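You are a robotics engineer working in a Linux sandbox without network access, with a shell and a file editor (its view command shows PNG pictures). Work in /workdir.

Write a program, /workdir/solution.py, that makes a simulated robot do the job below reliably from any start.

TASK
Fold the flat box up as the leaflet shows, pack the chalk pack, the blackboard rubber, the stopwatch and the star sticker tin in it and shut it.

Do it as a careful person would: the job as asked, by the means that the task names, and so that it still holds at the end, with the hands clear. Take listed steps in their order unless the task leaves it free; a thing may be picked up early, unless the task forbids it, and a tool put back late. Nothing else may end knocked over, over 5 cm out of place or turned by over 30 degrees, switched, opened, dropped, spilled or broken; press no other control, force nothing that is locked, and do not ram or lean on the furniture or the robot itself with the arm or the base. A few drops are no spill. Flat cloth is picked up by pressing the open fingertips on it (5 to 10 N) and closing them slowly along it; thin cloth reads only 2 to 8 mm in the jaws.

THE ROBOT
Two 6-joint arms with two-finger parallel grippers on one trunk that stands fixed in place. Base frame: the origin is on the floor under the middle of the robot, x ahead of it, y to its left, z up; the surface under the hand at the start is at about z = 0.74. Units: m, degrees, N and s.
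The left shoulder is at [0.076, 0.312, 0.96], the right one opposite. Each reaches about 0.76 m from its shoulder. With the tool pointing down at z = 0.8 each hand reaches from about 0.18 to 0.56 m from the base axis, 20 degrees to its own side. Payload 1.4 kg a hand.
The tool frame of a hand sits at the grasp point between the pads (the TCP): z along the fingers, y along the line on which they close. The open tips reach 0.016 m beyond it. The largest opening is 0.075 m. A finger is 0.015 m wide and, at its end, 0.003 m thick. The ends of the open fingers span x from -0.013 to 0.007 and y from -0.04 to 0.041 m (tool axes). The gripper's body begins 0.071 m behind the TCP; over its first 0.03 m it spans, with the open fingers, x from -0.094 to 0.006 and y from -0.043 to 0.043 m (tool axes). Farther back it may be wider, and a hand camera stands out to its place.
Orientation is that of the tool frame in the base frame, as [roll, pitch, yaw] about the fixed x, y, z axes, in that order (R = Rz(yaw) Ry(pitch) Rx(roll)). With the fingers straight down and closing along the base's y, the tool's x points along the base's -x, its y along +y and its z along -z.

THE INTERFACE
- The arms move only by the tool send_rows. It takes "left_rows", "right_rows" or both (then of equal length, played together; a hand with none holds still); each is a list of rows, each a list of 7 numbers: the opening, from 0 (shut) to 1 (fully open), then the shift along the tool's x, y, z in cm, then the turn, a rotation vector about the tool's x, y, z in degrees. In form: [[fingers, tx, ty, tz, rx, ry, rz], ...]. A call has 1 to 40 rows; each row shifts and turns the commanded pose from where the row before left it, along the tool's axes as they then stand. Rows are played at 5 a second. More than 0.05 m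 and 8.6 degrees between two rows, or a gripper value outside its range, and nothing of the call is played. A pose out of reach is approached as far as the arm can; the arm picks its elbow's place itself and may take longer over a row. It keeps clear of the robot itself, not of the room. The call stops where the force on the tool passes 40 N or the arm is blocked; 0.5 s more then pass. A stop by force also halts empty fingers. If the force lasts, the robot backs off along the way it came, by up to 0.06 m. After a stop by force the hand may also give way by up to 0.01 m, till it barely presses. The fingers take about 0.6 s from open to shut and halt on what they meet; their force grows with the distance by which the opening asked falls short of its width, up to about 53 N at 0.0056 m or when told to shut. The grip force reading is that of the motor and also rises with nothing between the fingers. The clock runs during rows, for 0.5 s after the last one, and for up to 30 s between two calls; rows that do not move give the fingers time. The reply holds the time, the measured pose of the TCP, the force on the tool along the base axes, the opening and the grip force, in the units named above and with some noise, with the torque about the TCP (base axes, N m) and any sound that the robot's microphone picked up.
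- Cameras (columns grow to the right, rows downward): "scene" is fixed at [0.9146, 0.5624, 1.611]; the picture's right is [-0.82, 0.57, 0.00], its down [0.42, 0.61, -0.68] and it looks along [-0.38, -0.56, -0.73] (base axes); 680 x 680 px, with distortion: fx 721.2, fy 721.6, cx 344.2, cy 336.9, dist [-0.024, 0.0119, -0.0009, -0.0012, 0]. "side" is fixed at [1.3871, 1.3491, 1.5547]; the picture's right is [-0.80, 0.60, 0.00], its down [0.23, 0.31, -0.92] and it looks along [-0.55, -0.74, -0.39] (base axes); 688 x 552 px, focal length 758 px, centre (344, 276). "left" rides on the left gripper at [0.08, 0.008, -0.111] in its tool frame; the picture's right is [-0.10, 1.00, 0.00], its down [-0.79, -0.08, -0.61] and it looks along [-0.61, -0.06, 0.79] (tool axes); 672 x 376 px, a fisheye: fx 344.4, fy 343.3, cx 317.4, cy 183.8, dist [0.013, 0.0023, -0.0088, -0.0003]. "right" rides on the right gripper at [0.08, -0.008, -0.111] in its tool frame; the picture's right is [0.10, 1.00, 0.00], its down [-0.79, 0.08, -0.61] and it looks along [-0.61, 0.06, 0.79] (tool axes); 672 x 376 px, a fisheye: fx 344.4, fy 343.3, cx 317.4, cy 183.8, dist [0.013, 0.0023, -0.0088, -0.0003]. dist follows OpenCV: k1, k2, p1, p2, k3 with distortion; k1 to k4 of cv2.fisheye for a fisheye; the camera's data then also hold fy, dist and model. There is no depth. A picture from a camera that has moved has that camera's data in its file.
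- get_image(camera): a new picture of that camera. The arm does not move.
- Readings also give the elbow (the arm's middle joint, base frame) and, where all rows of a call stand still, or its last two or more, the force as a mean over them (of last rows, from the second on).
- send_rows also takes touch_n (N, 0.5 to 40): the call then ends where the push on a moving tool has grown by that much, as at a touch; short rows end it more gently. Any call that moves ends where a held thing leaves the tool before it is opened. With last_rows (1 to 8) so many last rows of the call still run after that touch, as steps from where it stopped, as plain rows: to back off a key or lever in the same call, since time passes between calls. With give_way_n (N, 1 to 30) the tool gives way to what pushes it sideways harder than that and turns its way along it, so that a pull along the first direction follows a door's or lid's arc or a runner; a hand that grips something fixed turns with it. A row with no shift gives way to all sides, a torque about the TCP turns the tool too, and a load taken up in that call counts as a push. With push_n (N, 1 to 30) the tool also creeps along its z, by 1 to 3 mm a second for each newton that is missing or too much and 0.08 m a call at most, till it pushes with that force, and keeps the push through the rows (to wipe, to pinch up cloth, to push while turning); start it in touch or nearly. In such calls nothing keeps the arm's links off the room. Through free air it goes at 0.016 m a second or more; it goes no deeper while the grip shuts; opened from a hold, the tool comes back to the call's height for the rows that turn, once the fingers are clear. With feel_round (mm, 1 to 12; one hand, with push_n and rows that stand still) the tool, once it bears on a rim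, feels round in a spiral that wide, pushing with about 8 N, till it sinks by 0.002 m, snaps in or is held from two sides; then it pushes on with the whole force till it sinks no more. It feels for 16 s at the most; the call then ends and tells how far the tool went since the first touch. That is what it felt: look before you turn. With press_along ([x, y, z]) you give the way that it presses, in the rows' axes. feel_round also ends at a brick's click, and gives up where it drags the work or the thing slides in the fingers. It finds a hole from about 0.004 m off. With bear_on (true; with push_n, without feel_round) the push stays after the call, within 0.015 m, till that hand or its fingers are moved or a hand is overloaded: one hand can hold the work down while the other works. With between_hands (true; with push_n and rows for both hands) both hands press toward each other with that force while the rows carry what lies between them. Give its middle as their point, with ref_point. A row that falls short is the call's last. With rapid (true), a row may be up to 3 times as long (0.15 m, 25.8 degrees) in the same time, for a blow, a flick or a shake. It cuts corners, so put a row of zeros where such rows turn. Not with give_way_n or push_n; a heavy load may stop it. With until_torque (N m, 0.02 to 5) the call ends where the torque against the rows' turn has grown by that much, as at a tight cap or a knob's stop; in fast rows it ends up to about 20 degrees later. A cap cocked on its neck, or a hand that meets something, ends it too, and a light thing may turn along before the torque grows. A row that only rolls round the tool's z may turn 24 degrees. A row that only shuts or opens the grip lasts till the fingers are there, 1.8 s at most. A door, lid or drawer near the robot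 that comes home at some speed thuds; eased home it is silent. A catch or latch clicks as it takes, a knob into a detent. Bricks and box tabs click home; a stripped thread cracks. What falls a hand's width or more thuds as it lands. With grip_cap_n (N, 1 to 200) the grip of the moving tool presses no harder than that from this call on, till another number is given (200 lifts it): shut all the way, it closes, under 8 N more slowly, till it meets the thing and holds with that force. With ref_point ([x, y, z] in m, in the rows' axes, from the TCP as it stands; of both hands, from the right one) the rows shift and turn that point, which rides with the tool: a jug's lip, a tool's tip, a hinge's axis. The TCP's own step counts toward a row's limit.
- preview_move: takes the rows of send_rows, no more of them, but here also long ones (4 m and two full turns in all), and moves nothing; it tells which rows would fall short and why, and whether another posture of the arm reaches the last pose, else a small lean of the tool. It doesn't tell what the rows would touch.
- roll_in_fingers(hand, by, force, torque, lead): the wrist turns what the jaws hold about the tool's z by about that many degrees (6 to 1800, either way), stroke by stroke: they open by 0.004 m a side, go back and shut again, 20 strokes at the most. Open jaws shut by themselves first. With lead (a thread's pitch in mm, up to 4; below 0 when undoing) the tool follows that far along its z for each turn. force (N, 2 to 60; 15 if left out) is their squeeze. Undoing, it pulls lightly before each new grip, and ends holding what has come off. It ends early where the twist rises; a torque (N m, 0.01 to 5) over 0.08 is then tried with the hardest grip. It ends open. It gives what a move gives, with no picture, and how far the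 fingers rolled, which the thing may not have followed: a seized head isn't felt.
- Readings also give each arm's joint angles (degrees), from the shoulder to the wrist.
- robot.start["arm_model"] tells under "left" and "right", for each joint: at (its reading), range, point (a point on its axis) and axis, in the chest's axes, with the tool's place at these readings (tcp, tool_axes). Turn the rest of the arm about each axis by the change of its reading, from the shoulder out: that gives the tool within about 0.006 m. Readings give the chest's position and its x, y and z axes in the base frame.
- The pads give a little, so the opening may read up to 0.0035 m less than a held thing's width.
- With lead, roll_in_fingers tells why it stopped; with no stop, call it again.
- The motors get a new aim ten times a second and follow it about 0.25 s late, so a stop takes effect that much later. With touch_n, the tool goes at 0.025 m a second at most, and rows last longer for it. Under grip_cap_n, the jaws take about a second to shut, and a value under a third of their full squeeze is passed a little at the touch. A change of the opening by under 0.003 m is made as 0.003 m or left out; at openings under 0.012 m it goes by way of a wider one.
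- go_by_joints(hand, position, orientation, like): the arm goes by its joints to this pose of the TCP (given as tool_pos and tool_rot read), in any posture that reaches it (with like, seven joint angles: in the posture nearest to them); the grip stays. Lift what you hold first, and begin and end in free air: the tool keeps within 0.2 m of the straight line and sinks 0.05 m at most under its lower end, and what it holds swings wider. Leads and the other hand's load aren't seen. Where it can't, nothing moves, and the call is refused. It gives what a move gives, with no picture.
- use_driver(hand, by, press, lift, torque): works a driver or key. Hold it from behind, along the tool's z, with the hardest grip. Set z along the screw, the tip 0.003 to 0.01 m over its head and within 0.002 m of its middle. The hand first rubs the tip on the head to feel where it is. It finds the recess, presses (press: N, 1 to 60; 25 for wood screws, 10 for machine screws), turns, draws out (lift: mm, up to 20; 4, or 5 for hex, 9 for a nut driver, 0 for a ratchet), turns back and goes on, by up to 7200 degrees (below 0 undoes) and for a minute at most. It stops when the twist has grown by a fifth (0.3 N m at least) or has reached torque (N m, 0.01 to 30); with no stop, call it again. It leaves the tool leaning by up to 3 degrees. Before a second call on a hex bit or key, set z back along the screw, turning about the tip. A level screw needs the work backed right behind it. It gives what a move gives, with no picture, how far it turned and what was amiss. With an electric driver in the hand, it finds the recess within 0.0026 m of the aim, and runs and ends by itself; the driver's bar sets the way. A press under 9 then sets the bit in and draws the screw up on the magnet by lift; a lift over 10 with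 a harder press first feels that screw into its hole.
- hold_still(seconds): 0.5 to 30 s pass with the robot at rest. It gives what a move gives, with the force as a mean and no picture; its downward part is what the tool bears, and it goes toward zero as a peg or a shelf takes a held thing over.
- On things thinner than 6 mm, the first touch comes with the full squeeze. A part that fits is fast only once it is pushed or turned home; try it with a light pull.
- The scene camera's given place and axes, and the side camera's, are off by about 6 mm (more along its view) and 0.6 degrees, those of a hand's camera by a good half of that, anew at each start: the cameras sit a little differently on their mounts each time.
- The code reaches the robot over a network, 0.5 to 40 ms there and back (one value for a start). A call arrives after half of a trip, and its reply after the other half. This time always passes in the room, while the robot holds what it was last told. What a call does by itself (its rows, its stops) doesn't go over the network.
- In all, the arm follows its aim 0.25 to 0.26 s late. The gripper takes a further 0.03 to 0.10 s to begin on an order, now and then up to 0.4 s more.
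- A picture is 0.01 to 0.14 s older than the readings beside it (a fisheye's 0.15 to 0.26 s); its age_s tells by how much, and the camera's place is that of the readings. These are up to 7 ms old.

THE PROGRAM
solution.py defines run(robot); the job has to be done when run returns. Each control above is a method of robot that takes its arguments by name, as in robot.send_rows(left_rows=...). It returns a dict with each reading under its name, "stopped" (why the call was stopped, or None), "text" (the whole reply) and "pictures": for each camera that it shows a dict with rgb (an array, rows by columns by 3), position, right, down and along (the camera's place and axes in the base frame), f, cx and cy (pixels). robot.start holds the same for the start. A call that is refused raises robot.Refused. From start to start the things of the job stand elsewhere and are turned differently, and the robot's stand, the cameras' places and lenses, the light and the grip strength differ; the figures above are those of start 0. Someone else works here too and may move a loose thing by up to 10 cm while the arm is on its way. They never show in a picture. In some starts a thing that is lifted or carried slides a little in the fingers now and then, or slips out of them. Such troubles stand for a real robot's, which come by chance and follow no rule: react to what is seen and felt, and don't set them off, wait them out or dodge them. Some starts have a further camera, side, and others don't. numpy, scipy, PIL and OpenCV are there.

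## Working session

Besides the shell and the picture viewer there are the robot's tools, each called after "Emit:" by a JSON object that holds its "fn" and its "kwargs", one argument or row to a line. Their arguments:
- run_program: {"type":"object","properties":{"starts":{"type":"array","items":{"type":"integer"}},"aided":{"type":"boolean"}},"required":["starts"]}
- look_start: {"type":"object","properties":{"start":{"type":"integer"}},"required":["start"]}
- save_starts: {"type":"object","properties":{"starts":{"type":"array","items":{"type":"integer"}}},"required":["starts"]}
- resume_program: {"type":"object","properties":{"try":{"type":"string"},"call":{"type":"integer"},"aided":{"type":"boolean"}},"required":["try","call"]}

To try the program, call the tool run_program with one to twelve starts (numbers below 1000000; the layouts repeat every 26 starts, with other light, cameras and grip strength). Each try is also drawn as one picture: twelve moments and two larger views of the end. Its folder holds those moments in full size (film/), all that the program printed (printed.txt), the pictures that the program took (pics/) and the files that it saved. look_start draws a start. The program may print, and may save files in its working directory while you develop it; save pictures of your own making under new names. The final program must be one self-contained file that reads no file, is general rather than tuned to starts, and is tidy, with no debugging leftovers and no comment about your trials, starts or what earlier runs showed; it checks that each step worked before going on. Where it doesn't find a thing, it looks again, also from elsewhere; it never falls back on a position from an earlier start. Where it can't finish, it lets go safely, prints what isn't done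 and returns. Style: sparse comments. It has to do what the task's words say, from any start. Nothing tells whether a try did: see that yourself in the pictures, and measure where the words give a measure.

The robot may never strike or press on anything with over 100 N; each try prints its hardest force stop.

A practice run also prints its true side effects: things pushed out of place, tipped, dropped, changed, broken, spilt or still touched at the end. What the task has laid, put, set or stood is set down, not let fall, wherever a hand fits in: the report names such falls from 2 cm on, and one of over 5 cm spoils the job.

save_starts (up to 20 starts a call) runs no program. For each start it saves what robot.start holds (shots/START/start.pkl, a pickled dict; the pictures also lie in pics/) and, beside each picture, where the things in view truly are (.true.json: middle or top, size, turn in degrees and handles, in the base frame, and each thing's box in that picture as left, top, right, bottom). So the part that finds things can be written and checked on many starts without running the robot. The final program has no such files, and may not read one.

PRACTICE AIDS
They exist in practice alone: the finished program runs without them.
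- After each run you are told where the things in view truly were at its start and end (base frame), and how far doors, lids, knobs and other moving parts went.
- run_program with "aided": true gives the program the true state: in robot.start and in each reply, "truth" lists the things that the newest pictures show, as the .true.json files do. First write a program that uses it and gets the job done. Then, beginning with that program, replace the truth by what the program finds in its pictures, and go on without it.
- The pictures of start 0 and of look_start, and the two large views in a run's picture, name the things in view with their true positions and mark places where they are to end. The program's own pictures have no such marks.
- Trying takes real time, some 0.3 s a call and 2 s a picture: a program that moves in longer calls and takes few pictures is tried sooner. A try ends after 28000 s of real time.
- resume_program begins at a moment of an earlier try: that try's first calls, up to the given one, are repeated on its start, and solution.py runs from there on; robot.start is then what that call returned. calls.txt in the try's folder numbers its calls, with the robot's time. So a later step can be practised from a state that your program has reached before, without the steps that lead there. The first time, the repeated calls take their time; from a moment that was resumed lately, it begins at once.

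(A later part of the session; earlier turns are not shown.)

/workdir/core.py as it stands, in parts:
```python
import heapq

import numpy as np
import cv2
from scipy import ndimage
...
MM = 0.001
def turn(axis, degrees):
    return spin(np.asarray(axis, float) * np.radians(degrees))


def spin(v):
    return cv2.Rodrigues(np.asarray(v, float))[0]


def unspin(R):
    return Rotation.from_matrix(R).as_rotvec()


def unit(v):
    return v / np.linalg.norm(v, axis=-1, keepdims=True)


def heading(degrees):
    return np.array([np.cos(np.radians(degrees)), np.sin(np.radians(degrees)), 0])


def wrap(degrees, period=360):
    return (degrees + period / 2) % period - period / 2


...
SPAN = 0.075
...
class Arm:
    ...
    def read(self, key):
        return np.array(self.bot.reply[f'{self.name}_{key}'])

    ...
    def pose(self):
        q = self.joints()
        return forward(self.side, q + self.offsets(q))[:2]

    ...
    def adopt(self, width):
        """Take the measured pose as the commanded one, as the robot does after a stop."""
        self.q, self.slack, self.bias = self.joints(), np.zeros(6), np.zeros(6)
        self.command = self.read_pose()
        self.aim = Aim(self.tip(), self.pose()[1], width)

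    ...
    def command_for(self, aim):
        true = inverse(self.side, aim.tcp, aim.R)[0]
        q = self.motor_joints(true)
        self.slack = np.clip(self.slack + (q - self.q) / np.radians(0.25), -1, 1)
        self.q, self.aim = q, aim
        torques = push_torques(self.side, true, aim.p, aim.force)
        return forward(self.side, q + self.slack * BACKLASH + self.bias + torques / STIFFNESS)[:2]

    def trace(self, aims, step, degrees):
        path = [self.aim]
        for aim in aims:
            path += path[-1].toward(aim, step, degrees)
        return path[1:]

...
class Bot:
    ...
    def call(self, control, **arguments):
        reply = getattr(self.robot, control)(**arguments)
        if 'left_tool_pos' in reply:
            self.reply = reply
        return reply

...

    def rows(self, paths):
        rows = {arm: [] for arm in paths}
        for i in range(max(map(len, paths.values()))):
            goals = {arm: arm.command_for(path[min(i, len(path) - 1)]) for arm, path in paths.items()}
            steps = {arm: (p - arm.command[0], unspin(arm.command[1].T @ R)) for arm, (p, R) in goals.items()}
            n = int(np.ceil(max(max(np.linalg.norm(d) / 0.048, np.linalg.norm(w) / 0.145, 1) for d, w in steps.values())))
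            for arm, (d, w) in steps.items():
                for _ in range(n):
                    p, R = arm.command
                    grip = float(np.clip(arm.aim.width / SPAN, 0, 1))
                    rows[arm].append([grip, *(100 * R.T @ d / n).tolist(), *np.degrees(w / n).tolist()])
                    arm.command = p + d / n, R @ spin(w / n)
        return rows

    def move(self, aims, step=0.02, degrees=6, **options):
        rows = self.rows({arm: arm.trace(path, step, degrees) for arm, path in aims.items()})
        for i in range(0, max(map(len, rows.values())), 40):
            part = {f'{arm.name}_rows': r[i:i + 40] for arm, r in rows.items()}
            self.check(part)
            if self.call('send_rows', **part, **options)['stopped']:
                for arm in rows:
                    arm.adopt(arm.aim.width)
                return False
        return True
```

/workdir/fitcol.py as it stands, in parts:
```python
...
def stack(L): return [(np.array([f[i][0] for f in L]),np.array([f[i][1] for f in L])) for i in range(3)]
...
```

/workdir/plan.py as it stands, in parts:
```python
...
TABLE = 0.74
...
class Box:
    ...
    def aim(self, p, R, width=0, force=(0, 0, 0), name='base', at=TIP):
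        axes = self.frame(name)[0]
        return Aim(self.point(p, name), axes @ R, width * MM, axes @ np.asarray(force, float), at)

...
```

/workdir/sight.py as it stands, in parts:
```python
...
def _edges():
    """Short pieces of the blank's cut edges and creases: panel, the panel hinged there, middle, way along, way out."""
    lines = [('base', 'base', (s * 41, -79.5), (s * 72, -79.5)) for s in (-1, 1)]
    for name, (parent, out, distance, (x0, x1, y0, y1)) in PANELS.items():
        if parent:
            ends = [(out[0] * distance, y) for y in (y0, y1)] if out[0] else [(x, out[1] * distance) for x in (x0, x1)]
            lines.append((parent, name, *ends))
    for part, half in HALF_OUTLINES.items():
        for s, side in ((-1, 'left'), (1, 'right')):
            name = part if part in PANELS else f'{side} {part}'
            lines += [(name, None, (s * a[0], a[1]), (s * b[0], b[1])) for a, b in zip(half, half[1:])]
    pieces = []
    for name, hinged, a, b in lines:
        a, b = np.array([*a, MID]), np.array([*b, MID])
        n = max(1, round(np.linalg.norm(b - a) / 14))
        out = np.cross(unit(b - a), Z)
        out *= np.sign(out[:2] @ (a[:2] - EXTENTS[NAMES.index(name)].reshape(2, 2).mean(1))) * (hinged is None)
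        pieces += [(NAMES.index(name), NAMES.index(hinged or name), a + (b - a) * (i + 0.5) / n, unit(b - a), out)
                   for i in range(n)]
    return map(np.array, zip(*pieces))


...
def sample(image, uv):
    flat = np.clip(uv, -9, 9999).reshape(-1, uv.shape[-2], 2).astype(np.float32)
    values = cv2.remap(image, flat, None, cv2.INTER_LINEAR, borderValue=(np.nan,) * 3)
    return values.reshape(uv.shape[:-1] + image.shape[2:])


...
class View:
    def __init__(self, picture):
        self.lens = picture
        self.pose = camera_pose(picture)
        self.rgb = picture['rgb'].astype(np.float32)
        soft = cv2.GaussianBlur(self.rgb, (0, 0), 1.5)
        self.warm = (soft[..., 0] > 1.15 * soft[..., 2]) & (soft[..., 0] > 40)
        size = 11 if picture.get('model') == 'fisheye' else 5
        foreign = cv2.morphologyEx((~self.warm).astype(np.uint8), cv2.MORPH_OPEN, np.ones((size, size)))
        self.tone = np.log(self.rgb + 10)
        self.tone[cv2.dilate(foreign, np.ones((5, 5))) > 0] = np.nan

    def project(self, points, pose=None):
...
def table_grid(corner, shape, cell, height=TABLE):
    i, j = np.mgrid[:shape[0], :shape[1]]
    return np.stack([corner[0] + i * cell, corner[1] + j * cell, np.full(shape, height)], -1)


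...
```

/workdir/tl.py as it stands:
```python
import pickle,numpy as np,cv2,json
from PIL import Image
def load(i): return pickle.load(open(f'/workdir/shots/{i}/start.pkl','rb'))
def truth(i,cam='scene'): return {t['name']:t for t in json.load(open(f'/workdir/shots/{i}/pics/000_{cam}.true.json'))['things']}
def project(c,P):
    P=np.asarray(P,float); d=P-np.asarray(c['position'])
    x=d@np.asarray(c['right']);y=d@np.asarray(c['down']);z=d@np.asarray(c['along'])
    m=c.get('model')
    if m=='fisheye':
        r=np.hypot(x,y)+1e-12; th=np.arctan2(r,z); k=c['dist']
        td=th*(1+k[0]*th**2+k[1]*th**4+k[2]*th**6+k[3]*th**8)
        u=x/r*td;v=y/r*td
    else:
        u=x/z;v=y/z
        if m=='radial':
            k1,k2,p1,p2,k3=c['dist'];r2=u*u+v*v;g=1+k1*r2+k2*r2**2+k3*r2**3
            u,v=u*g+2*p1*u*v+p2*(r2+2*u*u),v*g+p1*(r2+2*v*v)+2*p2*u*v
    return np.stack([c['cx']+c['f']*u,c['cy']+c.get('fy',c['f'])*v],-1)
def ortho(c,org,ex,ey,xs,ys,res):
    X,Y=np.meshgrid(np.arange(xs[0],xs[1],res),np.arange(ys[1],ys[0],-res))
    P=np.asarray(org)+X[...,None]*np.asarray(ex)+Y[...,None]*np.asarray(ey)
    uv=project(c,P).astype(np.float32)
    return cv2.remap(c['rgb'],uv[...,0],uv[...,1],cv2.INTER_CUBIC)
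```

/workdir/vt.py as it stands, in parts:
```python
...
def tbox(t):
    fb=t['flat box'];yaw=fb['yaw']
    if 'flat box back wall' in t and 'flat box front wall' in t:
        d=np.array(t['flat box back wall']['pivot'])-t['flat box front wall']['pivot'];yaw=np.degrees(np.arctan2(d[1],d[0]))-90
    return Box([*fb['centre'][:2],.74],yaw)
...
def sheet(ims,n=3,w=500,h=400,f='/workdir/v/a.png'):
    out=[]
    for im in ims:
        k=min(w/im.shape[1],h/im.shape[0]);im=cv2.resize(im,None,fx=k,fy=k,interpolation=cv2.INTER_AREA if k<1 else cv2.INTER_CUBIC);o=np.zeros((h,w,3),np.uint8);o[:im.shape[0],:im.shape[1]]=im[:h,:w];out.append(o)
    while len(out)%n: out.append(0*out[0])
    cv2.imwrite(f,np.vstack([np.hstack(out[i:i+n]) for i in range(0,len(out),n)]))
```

View /workdir/v/a.png

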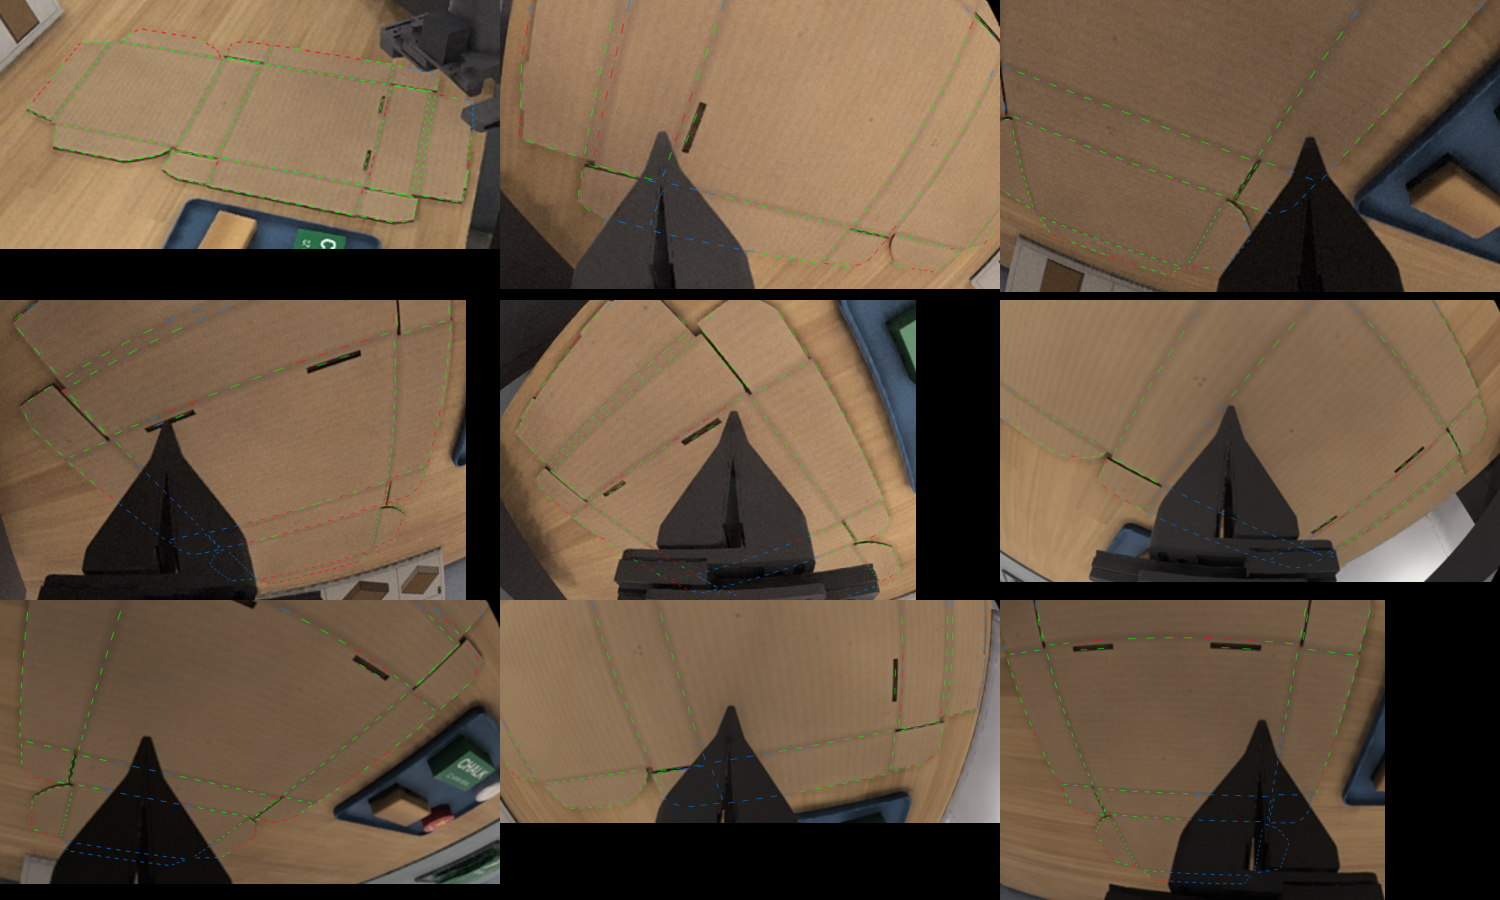

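```bash
cd /workdir && ls runs/020_start14; grep -n "def run" -A70 runs/020_start14/*.py 2>/dev/null | cut -c1-260 | head -80; cat runs/020_start14/printed.txt | cut -c1-200 | head -60
```

```text
calls.txt
film
film.png
jl.pkl
log.pkl
pics
printed.txt
solution.py
207:def run(robot):
208-    np.set_printoptions(suppress=True)
209-    b=Bot2(robot,14);L,R=b.L,b.R;P=partial(pose,b);O=partial(ori,b)
210-    try:
211-        L.jump([.3,.3,.93],hand(0))
212-        R.jump(*P((0,40,60),O(0),75)[:2])
213-        N=8
214-        R.play([P((0,40,z),O(0),75) for z in (40,20,12,7,4,3)]+[P((0,40,3),O(0),75,(0,0,-N))]*2);b.state('press %d'%N,{R:TIP})
215-        for k0 in (0,10):
216-            R.play([P((k*2,40+k*2.5,3),O(0),75,(2,2,-N)) for k in range(k0+1,k0+11)]);b.state('drag',{R:TIP})
217-        R.play([P((40,90,z),O(0),75) for z in (3,10,30,60)]);b.state('up');b.locate()
218-        YY=30;RL=O(0,25)
219-        R.jump(*P((165,YY,70),O(0),75,side=1)[:2])
220-        L.jump(*P((-120,0,60),RL)[:2])
221-        b.play({'left':[P((-120,0,z),RL) for z in (50,40,30,20,12,7,4,3)]+[P((-120,0,3),RL,F=(0,0,-N)) for N in (8,16,22)],
222-                'right':[P((158,YY,z),O(0),75,side=1) for z in (60,50,40,30,20,12,7,4,2,0)]+[P((158,YY,0),O(0),75,(0,0,-3),1)]})
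223-        tr=P((0,0,0),O(0),75,side=1)[4]
224-        st=lambda tag:b.state(tag,{R:tr})
225-        R.play([P((x,YY,0),O(-2),75,(-S,0,-4),1) for x,S in ((156,2),(154,4),(152,7),(151,9))]);st('push')
226-        def arc(th,a,S,d=0,v0=-1.5,w=75,g=None,side=1):
227-            t=np.radians(th);u=np.array([np.cos(t),0,np.sin(t)]);v=np.array([-np.sin(t),0,np.cos(t)])
228-            return P(np.array([-101.5,YY,1.4])+(252.3-d)*u+v0*v,O(a),w,-S*u+1.5*v*(S>0),side,g)
229-        R.play([arc(th,min(th*.7,20),9) for th in (2,6,12,19,26,33,38)]);st('lift')
230-        R.play([arc(th,min(th*.7,20),S) for th,S in ((33,9),(27,9),(21,8),(16,6),(13,3))]+[arc(12,3,0,-8),arc(10,-3,0,-20)]);st('free')
231-        R.play([P((175,YY,z),O(a),75,side=1) for z,a in ((40,-9),(32,-15),(24,-21),(14,-25),(6,-25),(2,-25))]+[P((x,YY,2),O(-25),75,side=1) for x in (165,155,145,135)]);st('hook')
232-        for t0 in (0,20,40):
233-            R.play([arc(th,-25,0,18+th*.2,-1.5-18*np.cos(np.radians(25+th))) for th in np.arange(t0+4,t0+21,4)]);st('lift2')
234-        R.play([arc(60,-30,0,33,0,w,w*(w>3)) for w in (65,52,39,26,13,3,3)]);tr=TIP;st('grip')
235-        b.pic('right');b.pic('scene')
236-        L.play([P((-120,0,3),RL,F=(0,0,-N)) for N in (14,7,0)]+[P((-120-z*.6,0,z),RL) for z in (10,25,45,70,100,130)]);st('Lfree')
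237-        def fold(th,al,N,g=0):
238-            t=np.radians(th);a=np.radians(al)
239-            return P(np.array([-101.5+203*np.cos(t)+16*np.cos(a),YY,1.4+203*np.sin(t)+16*np.sin(a)]),O(al-90),0,(0,0,-N),0,g)
240-        R.play([fold(t,60+(60-t)/6,0) for t in range(55,-1,-5)]+[fold(0,70,8)]);st('down')
241-        al=70
242-        if ang(b,'right side')<30: return
243-        for top in (80,100,110,120,130):
244-            R.play([fold(0,a,8) for a in np.arange(al+5,top+1,5)]);st('fold %d'%top);al=top-25
245-            R.play([fold(0,a,8) for a in np.arange(top-5,al-1,-5)]+[fold(0,al,0,g) for g in (0,0,15,30,30)]);st('rest')
246-            R.play([fold(0,al,0,g) for g in (20,10,0,0,0)]+[fold(0,al,8)])
247-        b.pic('right');b.pic('scene')
248-    finally: b.dump()
press 8 #4 box(0,0,1) -0 t0  |r (3,41,1) e(3,1,-2) a0 F(0,1,9) w75
drag #6 box(14,16,1) -0 t0  |r (22,63,2) e(2,-2,-1) a0 F(-4,-1,8) w75
drag #8 box(29,37,1) -0 t0  |r (42,89,2) e(2,-1,-1) a0 F(-7,0,5) w75
up #10 box(29,37,2) -0 t0 
push #16 box(0,0,2) 0 t0  |r (150,30,0) e(-1,0,0) a-2 F(10,0,2) w75
lift #18 box(-21,-1,62) 0 t37 Ls=36 Rs=5 F=2 B=11 |r (95,28,153) e(-3,-2,-2) a20 F(12,-2,0) w75
free #20 box(0,0,6) 0 t3 Ls=2 Rs=1 F=1 |r (167,29,48) e(0,-1,1) a-3 F(-4,4,-3) w75
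hook #22 box(0,0,6) 0 t3 Ls=2 Rs=1 F=1 |r (171,26,0) e(36,-4,-1) a-16 F(13,0,16) w75
lift2 #24 box(-4,0,28) 0 t15 Ls=15 Rs=1 F=2 B=4 |r (141,26,60) e(21,-4,-7) a-20 F(6,1,-3) w75
lift2 #26 box(-18,0,60) 0 t35 Ls=35 Rs=4 F=3 B=10 |r (98,24,133) e(20,-6,-7) a-21 F(5,-3,-1) w75
lift2 #28 box(-42,-1,84) -1 t54 Ls=53 Rs=10 F=2 B=21 |r (32,25,185) e(20,-5,-8) a-21 F(9,-4,-3) w75
grip #30 box(-46,-1,87) -2 t56 Ls=56 Rs=6 F=2 B=21 LF=1 |r (19,25,186) e(12,-5,-7) a-27 F(-1,3,1) w2
Lfree #34 box(-62,0,98) -1 t52 Ls=34 Rs=7 F=1 B=8 LF=1 |r (10,26,191) e(3,-4,-1) a-30 F(-1,3,0) w2
down #36 box(-2,1,1) -2 t0 Ls=28 Rs=69 F=1 B=5 LF=1 |r (110,25,14) e(3,-5,-2) a-19 F(1,4,8) w2
fold 80 #38 box(-2,1,1) -2 t0 Ls=28 Rs=79 F=1 B=4 LF=1 RB=-1 |r (107,25,15) e(3,-5,-2) a-10 F(3,-2,7) w2
rest #40 box(-10,2,1) -2 t0 Ls=28 Rs=38 F=1 B=4 LF=1 RB=-1 |r (111,26,12) e(0,-4,-2) a-35 F(0,0,3) w30
fold 100 #44 box(-15,0,1) -1 t0 Ls=28 Rs=96 B=3 LF=1 RB=-3 |r (88,26,22) e(-11,-4,5) a7 F(2,-2,11) w2
rest #46 box(-22,2,1) -1 t0 Ls=28 Rs=47 B=4 LF=1 RB=-2 |r (105,28,19) e(-1,-2,2) a-15 F(-2,2,-2) w30
fold 110 #50 box(-20,5,1) -1 t0 Ls=28 Rs=104 B=3 LF=1 RB=-3 |r (79,31,25) e(-17,1,9) a16 F(0,-1,12) w3
rest #52 box(-26,5,1) -1 t0 Ls=28 Rs=52 B=3 LF=1 RB=-2 |r (100,29,22) e(-3,-1,5) a-6 F(-2,1,1) w30
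fold 120 #56 box(-22,7,1) 0 t0 Ls=27 Rs=114 B=3 LF=1 RB=-4 |r (72,33,22) e(-22,3,6) a25 F(0,-2,13) w3
rest #58 box(-22,5,1) -1 t0 Ls=27 Rs=57 B=3 LF=1 RB=-2 |r (98,30,19) e(-2,0,2) a4 F(-2,1,0) w30
fold 130 #62 box(-7,6,1) -1 t0 Ls=27 Rs=128 B=3 LF=1 RB=-4 |r (83,31,17) e(-8,1,3) a38 F(4,-3,11) w3
rest #64 box(-15,6,2) -1 t0 Ls=27 Rs=70 B=3 LF=1 RB=-1 |r (98,28,20) e(1,-2,3) a15 F(-2,1,0) w30
```

```bash
cd /workdir && grep -l "butt\|flush" e*.py; for f in e5 e6 e7; do echo "== $f"; head -c 2600 $f.py; done
```

```text
== e5
def run(robot):
    b=Dev(robot,14,66);L,R=b.left,b.right;A=b.A
    try:
        R.move(R.aim.but(width=.04),R.aim.but(width=.04),R.aim.but(width=.04),R.aim.but(width=.04));R.move(R.aim.but(-.05*R.aim.R[:,2]+.03*Z));b.locate();R.jump(R.aim);L.jump(L.aim.but(-.05*Z));b.st('free',L,R)
        for s,P,H,RP,RH,hp,top,wait in((1,R,L,attitude(-90),turn(Y,-15)@attitude(-90,25,-90),(-45,-40),133,90),(-1,L,R,attitude(-90,30,-90),turn(Y,20)@attitude(-90),(45,30),100,90)):
            k='Rs' if s>0 else 'Ls';a0=b.ang(k);a0=27 if not a0>20 else a0;hinge=(s*101.5,10*s,1.4)
            f=lambda th,F:push(b,hinge,s*X,49.3,th,RP,F)
            st=f(a0,0).but(b.B@(s*X)*.012)
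            b.move({H:[A((*hp,100),RH)],P:[st.but(Z*.08)]},step=.03,degrees=8)
            b.move({H:hold(b,H,hp,RH),P:[st]},step=.012);b.st('hold',P,H)
            P.move(*[f(a,min(8,(a-a0)/4)) for a in np.linspace(a0,top,int((top-a0)/6))]);b.st('top',P)
            b.wait(wait);b.st('held',P)
            P.move(*[f(a,max(0,(a-85)/8)) for a in np.linspace(top,72,7)]);b.st('rest',P)
            b.move({P:unhold(P),H:unhold(H)});b.st('off')
        b.pic('left');b.pic('right');b.pic('scene')
    finally: b.dump()
== e6
def run(robot):
    b=Dev(robot,14,98,'023_start14');L,R=b.left,b.right;A=b.A
    try:
        b.pic('left');b.pic('right')
        HL=(L,(-35,-40),turn(Y,-10)@attitude(-90,25,-90));HR=(R,(45,30),turn(Y,15)@attitude(-90))
        for k,s,sy,P,RP,(H,hp,RH),top,wait in(('RF',1,-1,R,attitude(0),HL,150,0),('RB',1,1,R,attitude(-45),HL,150,0),('LB',-1,1,R,attitude(-45,20,0),(L,(-20,-50),attitude(-90,30,-90)),150,0),('LF',-1,-1,L,attitude(-110,15,-120),HR,150,0)):
            ths=b.ang('Rs' if s>0 else 'Ls')
            f=lambda ph,F:ear(b,s,sy,ths+15*np.cos(np.radians(ph))*F/2.3,ph,RP,F)
            st=f(0,0).but(b.B@(s*X)*.008)
            b.move({H:[A((*hp,100),RH)],P:[st.but(Z*.07)]},step=.03,degrees=8)
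            b.move({H:hold(b,H,hp,RH),P:[st]},step=.012);b.st('hold '+k,P,H)
            for lo,hi in((0,50),(50,100),(100,top)):
                P.move(*[f(a,min(2.3,a/10)) for a in np.linspace(lo,hi,6)]);b.st('to %d'%hi,P)
            b.wait(wait)
            P.move(*[f(a,max(0,(a-75)/35)) for a in np.linspace(top,60,7)])
            b.move({P:unhold(P,.07),H:unhold(H)});b.st('off')
        b.pic('left');b.pic('right');b.pic('scene')
    finally: b.dump()
== e7
def run(robot):
    import pickle
    b=Bot(robot);rng=np.random.default_rng(1);out=[]
    def row(a,c):
        return [1,*(100*a[1].T@(c[0]-a[0])).tolist(),*np.degrees(unspin(a[1].T@c[1])).tolist()]
    def rnd(side,p):
        for _ in range(200):
            R=attitude(rng.uniform(0,360),rng.uniform(0,50),rng.uniform(0,360))
            if all(inverse(side,x,R)[1]>3 for x in p): return R
    b.left.jump(Aim([.33,.3,.9],attitude(180)));b.right.jump(Aim([.33,-.3,.9],attitude(180)))
    k=0
    while k<520:
        if k<330:
            c=np.array([rng.uniform(.27,.5),rng.uniform(-.25,.1),rng.uniform(.76,.85)]);e=c+rng.normal(0,[.05,.02,.02])
            s=e+heading(rng.uniform(-150,-40))*.27
            mv,fx=(b.right,b.left)
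            if k%2: mv,fx=fx,mv;s=e+heading(rng.uniform(40,150))*.27
            Rf,Rm=rnd(fx.side,[c]),rnd(mv.side,[s,e])
            if Rf is None or Rm is None: continue
            fixed=[(c,Rf)]*28
        else:
            mv,fx=(b.right,b.left) if k%3 else (b.left,b.right)
            a=heading(-mv.side*rng.uniform(-40,85));o=np.array([.06,.3*mv.side,rng.uniform(.755,.9)]);s=o+a*.42;e=o+a*.15
            Rm=rnd(mv.side,[s,(s+e)/2])
            if Rm is None: continue
            fixed=[fx.command]*28
        seq=[(s+(e-s)*t,Rm) for t in np.linspace(0,1,28)]
        rows={a.name+'_rows':[row(u,v) for u,v in zip([a.command]+q[:-1],q)] for a,q in((mv,seq),(fx,fixed))}
        try: t=robot.preview_move(**rows)['text']
        except robot.Refused as x: t='REF '+str(x)
        out.append((mv.side,seq,fixed[0],t));k+=1
    pickle.dump(out,open('probe.pkl','wb'))
```

```bash
cd /workdir && cp core.py old_core.py && cp plan.py old_plan.py && python - <<'E'
s=open('/workdir/core.py').read()
i=s.index("    def rows(self, paths):")
s=s[:i]+'''    def rows(self, paths):
        """Per row, each arm's numbers and the state that they leave it in."""
        rows = []
        for i in range(max(map(len, paths.values()))):
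            goals = {arm: arm.command_for(path[min(i, len(path) - 1)]) for arm, path in paths.items()}
            steps = {arm: (p - arm.command[0], unspin(arm.command[1].T @ R)) for arm, (p, R) in goals.items()}
            n = int(np.ceil(max(max(np.linalg.norm(d) / 0.048, np.linalg.norm(w) / 0.145, 1) for d, w in steps.values())))
            for _ in range(n):
                rows.append({})
                for arm, (d, w) in steps.items():
                    p, R = arm.command
                    grip = float(np.clip(arm.aim.width / SPAN, 0, 1))
                    arm.command = p + d / n, R @ spin(w / n)
                    rows[-1][arm] = [grip, *(100 * R.T @ d / n).tolist(), *np.degrees(w / n).tolist()], dict(vars(arm))
        return rows

    def move(self, aims, step=0.02, degrees=6, **options):
        """Play the paths together, as far as they are in reach; tells whether they ran to their end."""
        def named(rows):
            return {f'{arm.name}_rows': [row[arm][0] for row in rows] for arm in aims}

        played = {arm: (None, dict(vars(arm))) for arm in aims}
        rows = self.rows({arm: arm.trace(path, step, degrees) for arm, path in aims.items()})
        for i in range(0, len(rows), 40):
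            part = rows[i:i + 40]
            text = self.call('preview_move', **named(part))['text']
            short = [int(n) for n in re.findall(r'fall short\\D*(\\d+)', text)]
            part = part[:max(min(short) - 1, 0)] if short else part
            if part:
                played = part[-1]
                if self.call('send_rows', **named(part), **options)['stopped']:
                    for arm in aims:
                        arm.adopt(played[arm][1]['aim'].width)
                    return False
            if short:
                for arm in aims:
                    vars(arm).update(played[arm][1])
                return False
        return True
'''
s=s.replace("import heapq\n","import heapq\nimport re\nfrom itertools import product\n")
open('/workdir/core.py','w').write(s)

s=open('/workdir/sight.py').read()
s=s.replace("""    return map(np.array, zip(*pieces))""","""    beside_slots = [piece[2][1] == -86.5 and 32 < abs(piece[2][0]) < 80 for piece in pieces]
    return (np.array(column)[~np.array(beside_slots)] for column in zip(*pieces))""")
s+='''

# ---------------------------------------------------------------- the table and what stands on it


def is_blue(rgb):
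    return (rgb[..., 2] > 1.45 * rgb[..., 0]) & (rgb[..., 2] > rgb[..., 1]) & (rgb[..., 2] > 35)


class Table:
    """The top as the pictures show it. What lies beyond its far part, the leaflet above all, counts as tall."""

    CELL, CORNER = 0.005, np.array([0, -0.9])

    def __init__(self, views):
        grid = table_grid(self.CORNER, (220, 360), self.CELL)
        votes = np.zeros(grid.shape[:2])
        for view in views:
            top = view.warm | is_blue(view.soft)
            vote = (2.0 * top - (~top & (view.soft.max(2) > 90))).astype(np.float32)
            votes += np.nan_to_num(sample(vote, view.project(grid))) * (unit(view.pose[0] - grid)[..., 2] > 0.4)
        labels = ndimage.label(ndimage.binary_opening(votes > 0, iterations=2))[0]
        top = ndimage.binary_fill_holes(labels == np.bincount(labels.ravel(), minlength=2)[1:].argmax() + 1)
        hull = cv2.convexHull(np.argwhere(top)[:, ::-1].astype(np.int32))
        hull = cv2.fillConvexPoly(np.zeros(top.shape, np.uint8), hull, 1)
        self.inset = (ndimage.distance_transform_edt(hull) - ndimage.distance_transform_edt(1 - hull)) * self.CELL
        far = (np.hypot(grid[..., 0], grid[..., 1]) > 0.62) & (grid[..., 0] > 0.4)
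        self.clearance = ndimage.distance_transform_edt(top | ~far) * self.CELL

    def _read(self, chart, points):
        cells = np.moveaxis((points[..., :2] - self.CORNER) / self.CELL, -1, 0)
        return ndimage.map_coordinates(chart, cells, order=1, mode='nearest')

    def support(self, points):
        return self._read(self.inset, points)

    def distance(self, points):
        clearance = self._read(self.clearance, points)
        return clearance + 0.25 * (points[..., 2] - TABLE) * np.minimum(clearance / 0.02, 1)


class Thing:
    """An upright block or disc, known by its colour. `foot` is the middle of its underside."""

    def __init__(self, size, colour, foot=(0.4, 0, TABLE), yaw=0, is_round=False):
        self.size, self.colour, self.is_round = np.array(size, float), colour, is_round
        self.foot, self.yaw = np.array(foot, float), yaw

    def at(self, foot, yaw):
        return Thing(self.size, self.colour, foot, yaw, self.is_round)

    def point(self, p):
        return self.foot + np.asarray(p, float) @ turn(Z, self.yaw).T * MM

    def outline(self):
        ring = [heading(a)[:2] for a in range(0, 360, 15)] if self.is_round else list(product((-1, 1), (-1, 1)))
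        return self.point([(*(self.size[:2] / 2 * corner), z) for corner in ring for z in (0, self.size[2])])

    def distance(self, points):
        p = np.abs((points - self.foot) @ turn(Z, self.yaw) / MM - Z * self.size[2] / 2)
        if self.is_round:
            p = np.stack([np.hypot(p[..., 0], p[..., 1]), 0 * p[..., 0], p[..., 2]], -1)
        return np.linalg.norm(np.maximum(p - self.size / 2, 0), axis=-1) * MM

    def fitted(self, views, radius, yaws, cell):
        """Where its silhouette best covers its colour, and how well: up to 1, for each view that shows it whole."""
        n, half = round(radius / cell), round((np.hypot(*self.size[:2]) / 2 + 40) * MM / cell)
        height = self.foot[2] + self.size[2] * MM
        grid = table_grid(self.foot[:2] - (n + half) * cell, (2 * (n + half) + 1,) * 2, cell, height)
        charts = [np.nan_to_num(sample(self.colour(view).astype(np.float32), view.project(grid))) for view in views]
        best = -np.inf, self
        for yaw in yaws:
            points, total = self.at(self.foot, self.yaw + yaw).outline(), 0
            for view, chart in zip(views, charts):
                eye = view.pose[0]
                shadow = eye + (points - eye) * ((eye[2] - height) / (eye[2] - points[:, 2:]))
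                hull = cv2.convexHull(np.rint(16 * ((shadow - self.foot)[:, 1::-1] / cell + half)).astype(np.int32))
                shape = cv2.fillConvexPoly(np.zeros((2 * half + 1,) * 2, np.float32), hull, 1, shift=4)
                rim = shape - cv2.GaussianBlur(shape, (0, 0), 0.008 / cell)
                total = total + cv2.matchTemplate(chart, rim / np.abs(rim).sum(), cv2.TM_CCORR)
            if total.max() > best[0]:
                shift = (np.array(np.unravel_index(total.argmax(), total.shape)) - n) * cell
                best = total.max(), self.at(self.foot + [*shift, 0], self.yaw + yaw)
        return best

    def found(self, views, radius):
        """The thing at its place within `radius` of here, and how sure that is."""
        thing = self.fitted(views, radius, range(0, 1 if self.is_round else 180, 5), 0.004)[1]
        score, thing = thing.fitted(views, 0.012, [0] if self.is_round else np.arange(-4, 4.1, 1), 0.001)
        return thing, score


TRAY = Thing((240, 210, 12), lambda view: 1.0 * is_blue(view.soft) - view.warm)
'''
s=s.replace("""        soft = cv2.GaussianBlur(self.rgb, (0, 0), 1.5)
        self.warm = (soft[..., 0] > 1.15 * soft[..., 2]) & (soft[..., 0] > 40)""","""        self.soft = cv2.GaussianBlur(self.rgb, (0, 0), 1.5)
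        self.warm = (self.soft[..., 0] > 1.15 * self.soft[..., 2]) & (self.soft[..., 0] > 40)""")
open('/workdir/sight.py','w').write(s)
E
grep -h -m2 "fall short" runs/*/printed.txt | head -5
cat > t3.py <<'E'
from vt import *
ims=[]
for i in range(26):
    v=View(load(i)['pictures']['scene']);t=tbox(truth(i));t0=time.time()
    tb=Table([v]);tr,sc=TRAY.at((.5,.15,.74),0).found([v],.5)
    tt={}
    for c in('side','left','right','scene'): tt.update(truth(i,c))
    T=tt.get('desk things tray')
    print(i,'%.2f'%sc,tr.foot[:2].round(3)*1000,round(tr.yaw),T and ((1000*(tr.foot-T['centre']))[:2],round(wrap(tr.yaw-T['yaw'],180))),'%.1fs'%(time.time()-t0),end=' | ' if i%2==0 else '\n')
    g=table_grid(Table.CORNER,(220,360),.005);im=np.nan_to_num(sample(v.rgb,v.project(g))).astype(np.uint8)[...,::-1].copy()
    im[np.abs(tb.inset)<.006]=(0,255,0);im[(tb.clearance>0)&(tb.clearance<.008)]=(0,0,255);d=tr.distance(g);im[(d>0)&(d<.005)]=(0,255,255)
    ims.append(im[::-1,::-1][:,40:-40])
sheet(ims,6,280,220)
E
python t3.py
```

```text
0.1378316879272461 {'stopped': None, 'text': 'right hand would fall short: row 1 (row 1: joint 4 at its end (1 is at the shoulder); short by 0.33 m and 0.0 degrees; no clear posture reaches the last pose from here)', 'right hand would fall short': 'row 1 (row 1: joint 4 at its end (1 is at the shoulder); short by 0.33 m and 0.0 degrees; no clear posture reaches the last pose from here)', 'truth': [{'name': 'flat box', 'centre': [0.31, -0.117, 0.741], 'size': [0.203, 0.173, 0.003], 'yaw': -134.0, 'tilt': 0, 'foot_top_z': [0.74, 0.743]}, {'name': 'chalk pack', 'centre': [0.546, 0.171, 0.754], 'size': [0.088, 0.048, 0.02], 'yaw': 45.0, 'tilt': 0, 'foot_top_z': [0.744, 0.764]}, {'name': 'flat box inside', 'top': [0.311, -0.119, 0.743], 'size': [0.176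, 0.136], 'yaw': -134.0}, {'name': 'blackboard rubber', 'centre': [0.61, 0.103, 0.754], 'size': [0.09, 0.042, 0.021], 'yaw': 38.0, 'tilt': 0, 'foot_top_z': [0.744, 0.765]}, {'name': 'stopwatch', 'centre': [0.63, 0.247, 0.753], 'size': [0.05, 0.058, 0.018], 'yaw': 52.0, 'tilt': 0, 'foot_top_z': [0.744, 0.762]}, {'name': 'star sticker tin', 'centre': [0.692, 0.176, 0.753], 'size': [0.05, 0.05, 0.019], 'yaw': 27.0, 'tilt': 0, 'foot_top_z': [0.744, 0.763]}, {'name': 'flat box back wall', 'centre': [0.389, -0.195, 0.741], 'moves': 'turns', 'axis': [-0.7, -0.71, 0.0], 'pivot': [0.372, -0.178, 0.741], 'now': -0.0, 'shut_open': [90.0, 0.0]}, {'name': 'flat box front wall', 'centre': [0.23, -0.04, 0.741], 'moves': 'turns', 'axis': [0.7, 0.71, 0.0], 'pivot': [0.248, -0.057, 0.741], 'now': -0.0, 'shut_open': [90.0, 0.0]}, {'name': 'flat box right side', 'centre': [0.222, -0.208, 0.741], 'moves': 'turns', 'axis': [-0.71, 0.7, 0.0], 'pivot': [0.239, -0.19, 0.741], 'now': 0.0, 'shut_open': [90.0, 0.0]}, {'name': 'flat box left side', 'centre': [0.398, -0.027, 0.741], 'moves': 'turns', 'axis': [0.71, -0.7, 0.0], 'pivot': [0.381, -0.045, 0.741], 'now': 0.0, 'shut_open': [90.0, 0.0]}, {'name': 'flat box wall top', 'centre': [0.21, -0.02, 0.741], 'moves': 'turns', 'axis': [0.7, 0.71, 0.0], 'pivot': [0.213, -0.023, 0.741], 'now': -0.0, 'shut_open': [90.0, 0.0]}, {'name': 'flat box right back ear', 'centre': [0.301, -0.285, 0.741], 'handles': [[0.319, -0.297, 0.741]], 'moves': 'turns', 'axis': [-0.7, -0.71, 0.0], 'pivot': [0.281, -0.266, 0.741], 'now': 0.0, 'shut_open': [90.0, 0.0]}, {'name': 'flat box left back ear', 'centre': [0.477, -0.105, 0.741], 'handles': [[0.485, -0.127, 0.741]], 'moves': 'turns', 'axis': [-0.7, -0.71, 0.0], 'pivot': [0.458, -0.085, 0.741], 'now': 0.0, 'shut_open':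 [90.0, 0.0]}, {'name': 'flat box inner wall', 'centre': [0.191, -0.001, 0.741], 'handles': [[0.179, 0.01, 0.741]], 'moves': 'turns', 'axis': [0.7, 0.71, 0.0], 'pivot': [0.208, -0.018, 0.741], 'now': -0.0, 'shut_open': [90.0, 0.0]}, {'name': 'flat box right front ear', 'centre': [0.141, -0.129, 0.741], 'handles': [[0.128, -0.11, 0.741]], 'moves': 'turns', 'axis': [0.7, 0.71, 0.0], 'pivot': [0.162, -0.15, 0.741], 'now': -0.0, 'shut_open': [90.0, 0.0]}, {'name': 'flat box left front ear', 'centre': [0.318, 0.051, 0.741], 'handles': [[0.294, 0.06, 0.741]], 'moves': 'turns', 'axis': [0.7, 0.71, 0.0], 'pivot': [0.339, 0.031, 0.741], 'now': -0.0, 'shut_open': [90.0, 0.0]}], 'pictures': {}}
right hand would fall short: row 27, 28, 29, 30, 31, 32 (row 27: the arm would meet the robot's body; short by 0.006 m and 0.0 degrees; no clear posture reaches the last pose from here)
y-y Lx [-1.  0.  0.] gap 0.14 right hand would fall short: row 17, 18, 19, 20, 21, 22, 23, 24, 25, 26, 27, 28, 29, 30 (row 17: the arm would meet the other arm; short by 0.01 m and
  SHORT 105 (row 2: the arm would meet the other arm; short by 0.018 m and 1.0 degrees; no clear posture reaches the last  right hand would fall short: row 2, 3, 4
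  SHORT 107 (row 2: the arm would meet the other arm; short by 0.007 m and 0.0 degrees; another posture of the arm reaches right hand would fall short: row 2, 3 (r
0 0.72 [626. 174.] 43 None 0.1s | 1 0.60 [586.  -2.] 19 None 0.1s
2 0.70 [611.  92.] 91 None 0.1s | 3 0.66 [579. 185.] 125 None 0.1s
4 0.65 [618. 197.] 88 None 0.1s | 5 0.67 [588.  27.] 45 None 0.1s
6 0.58 [508. 166.] 87 None 0.1s | 7 0.60 [596. 187.] 76 None 0.1s
8 0.42 [571. 202.] 37 None 0.1s | 9 0.48 [617.  72.] 45 None 0.1s
10 0.47 [463. 150.] 44 None 0.1s | 11 0.65 [502. 109.] 1 None 0.1s
12 0.73 [673. 102.] 147 None 0.1s | 13 0.59 [695. 152.] 16 None 0.1s
14 0.52 [555. 129.] 48 (array([-3., 10.]), 0) 0.1s | 15 0.76 [591.  64.] 170 None 0.1s
16 0.64 [601. 159.] -1 (array([  5., -10.]), 0) 0.1s | 17 0.70 [615.  91.] 53 None 0.1s
18 0.67 [453. 534.] 12 None 0.1s | 19 0.63 [668. 205.] 135 (array([8., 6.]), 0) 0.1s
20 0.57 [645. -31.] 101 None 0.1s | 21 0.57 [649. 205.] 132 None 0.1s
22 0.22 [393. 131.] 34 (array([-11., -32.]), -90) 0.1s | 23 0.67 [608. 159.] 35 (array([-3.,  0.]), -1) 0.1s
24 0.37 [461. 168.] 17 None 0.1s | 25 0.54 [550.  89.] 51 (array([ -3., -14.]), 0) 0.1s
```

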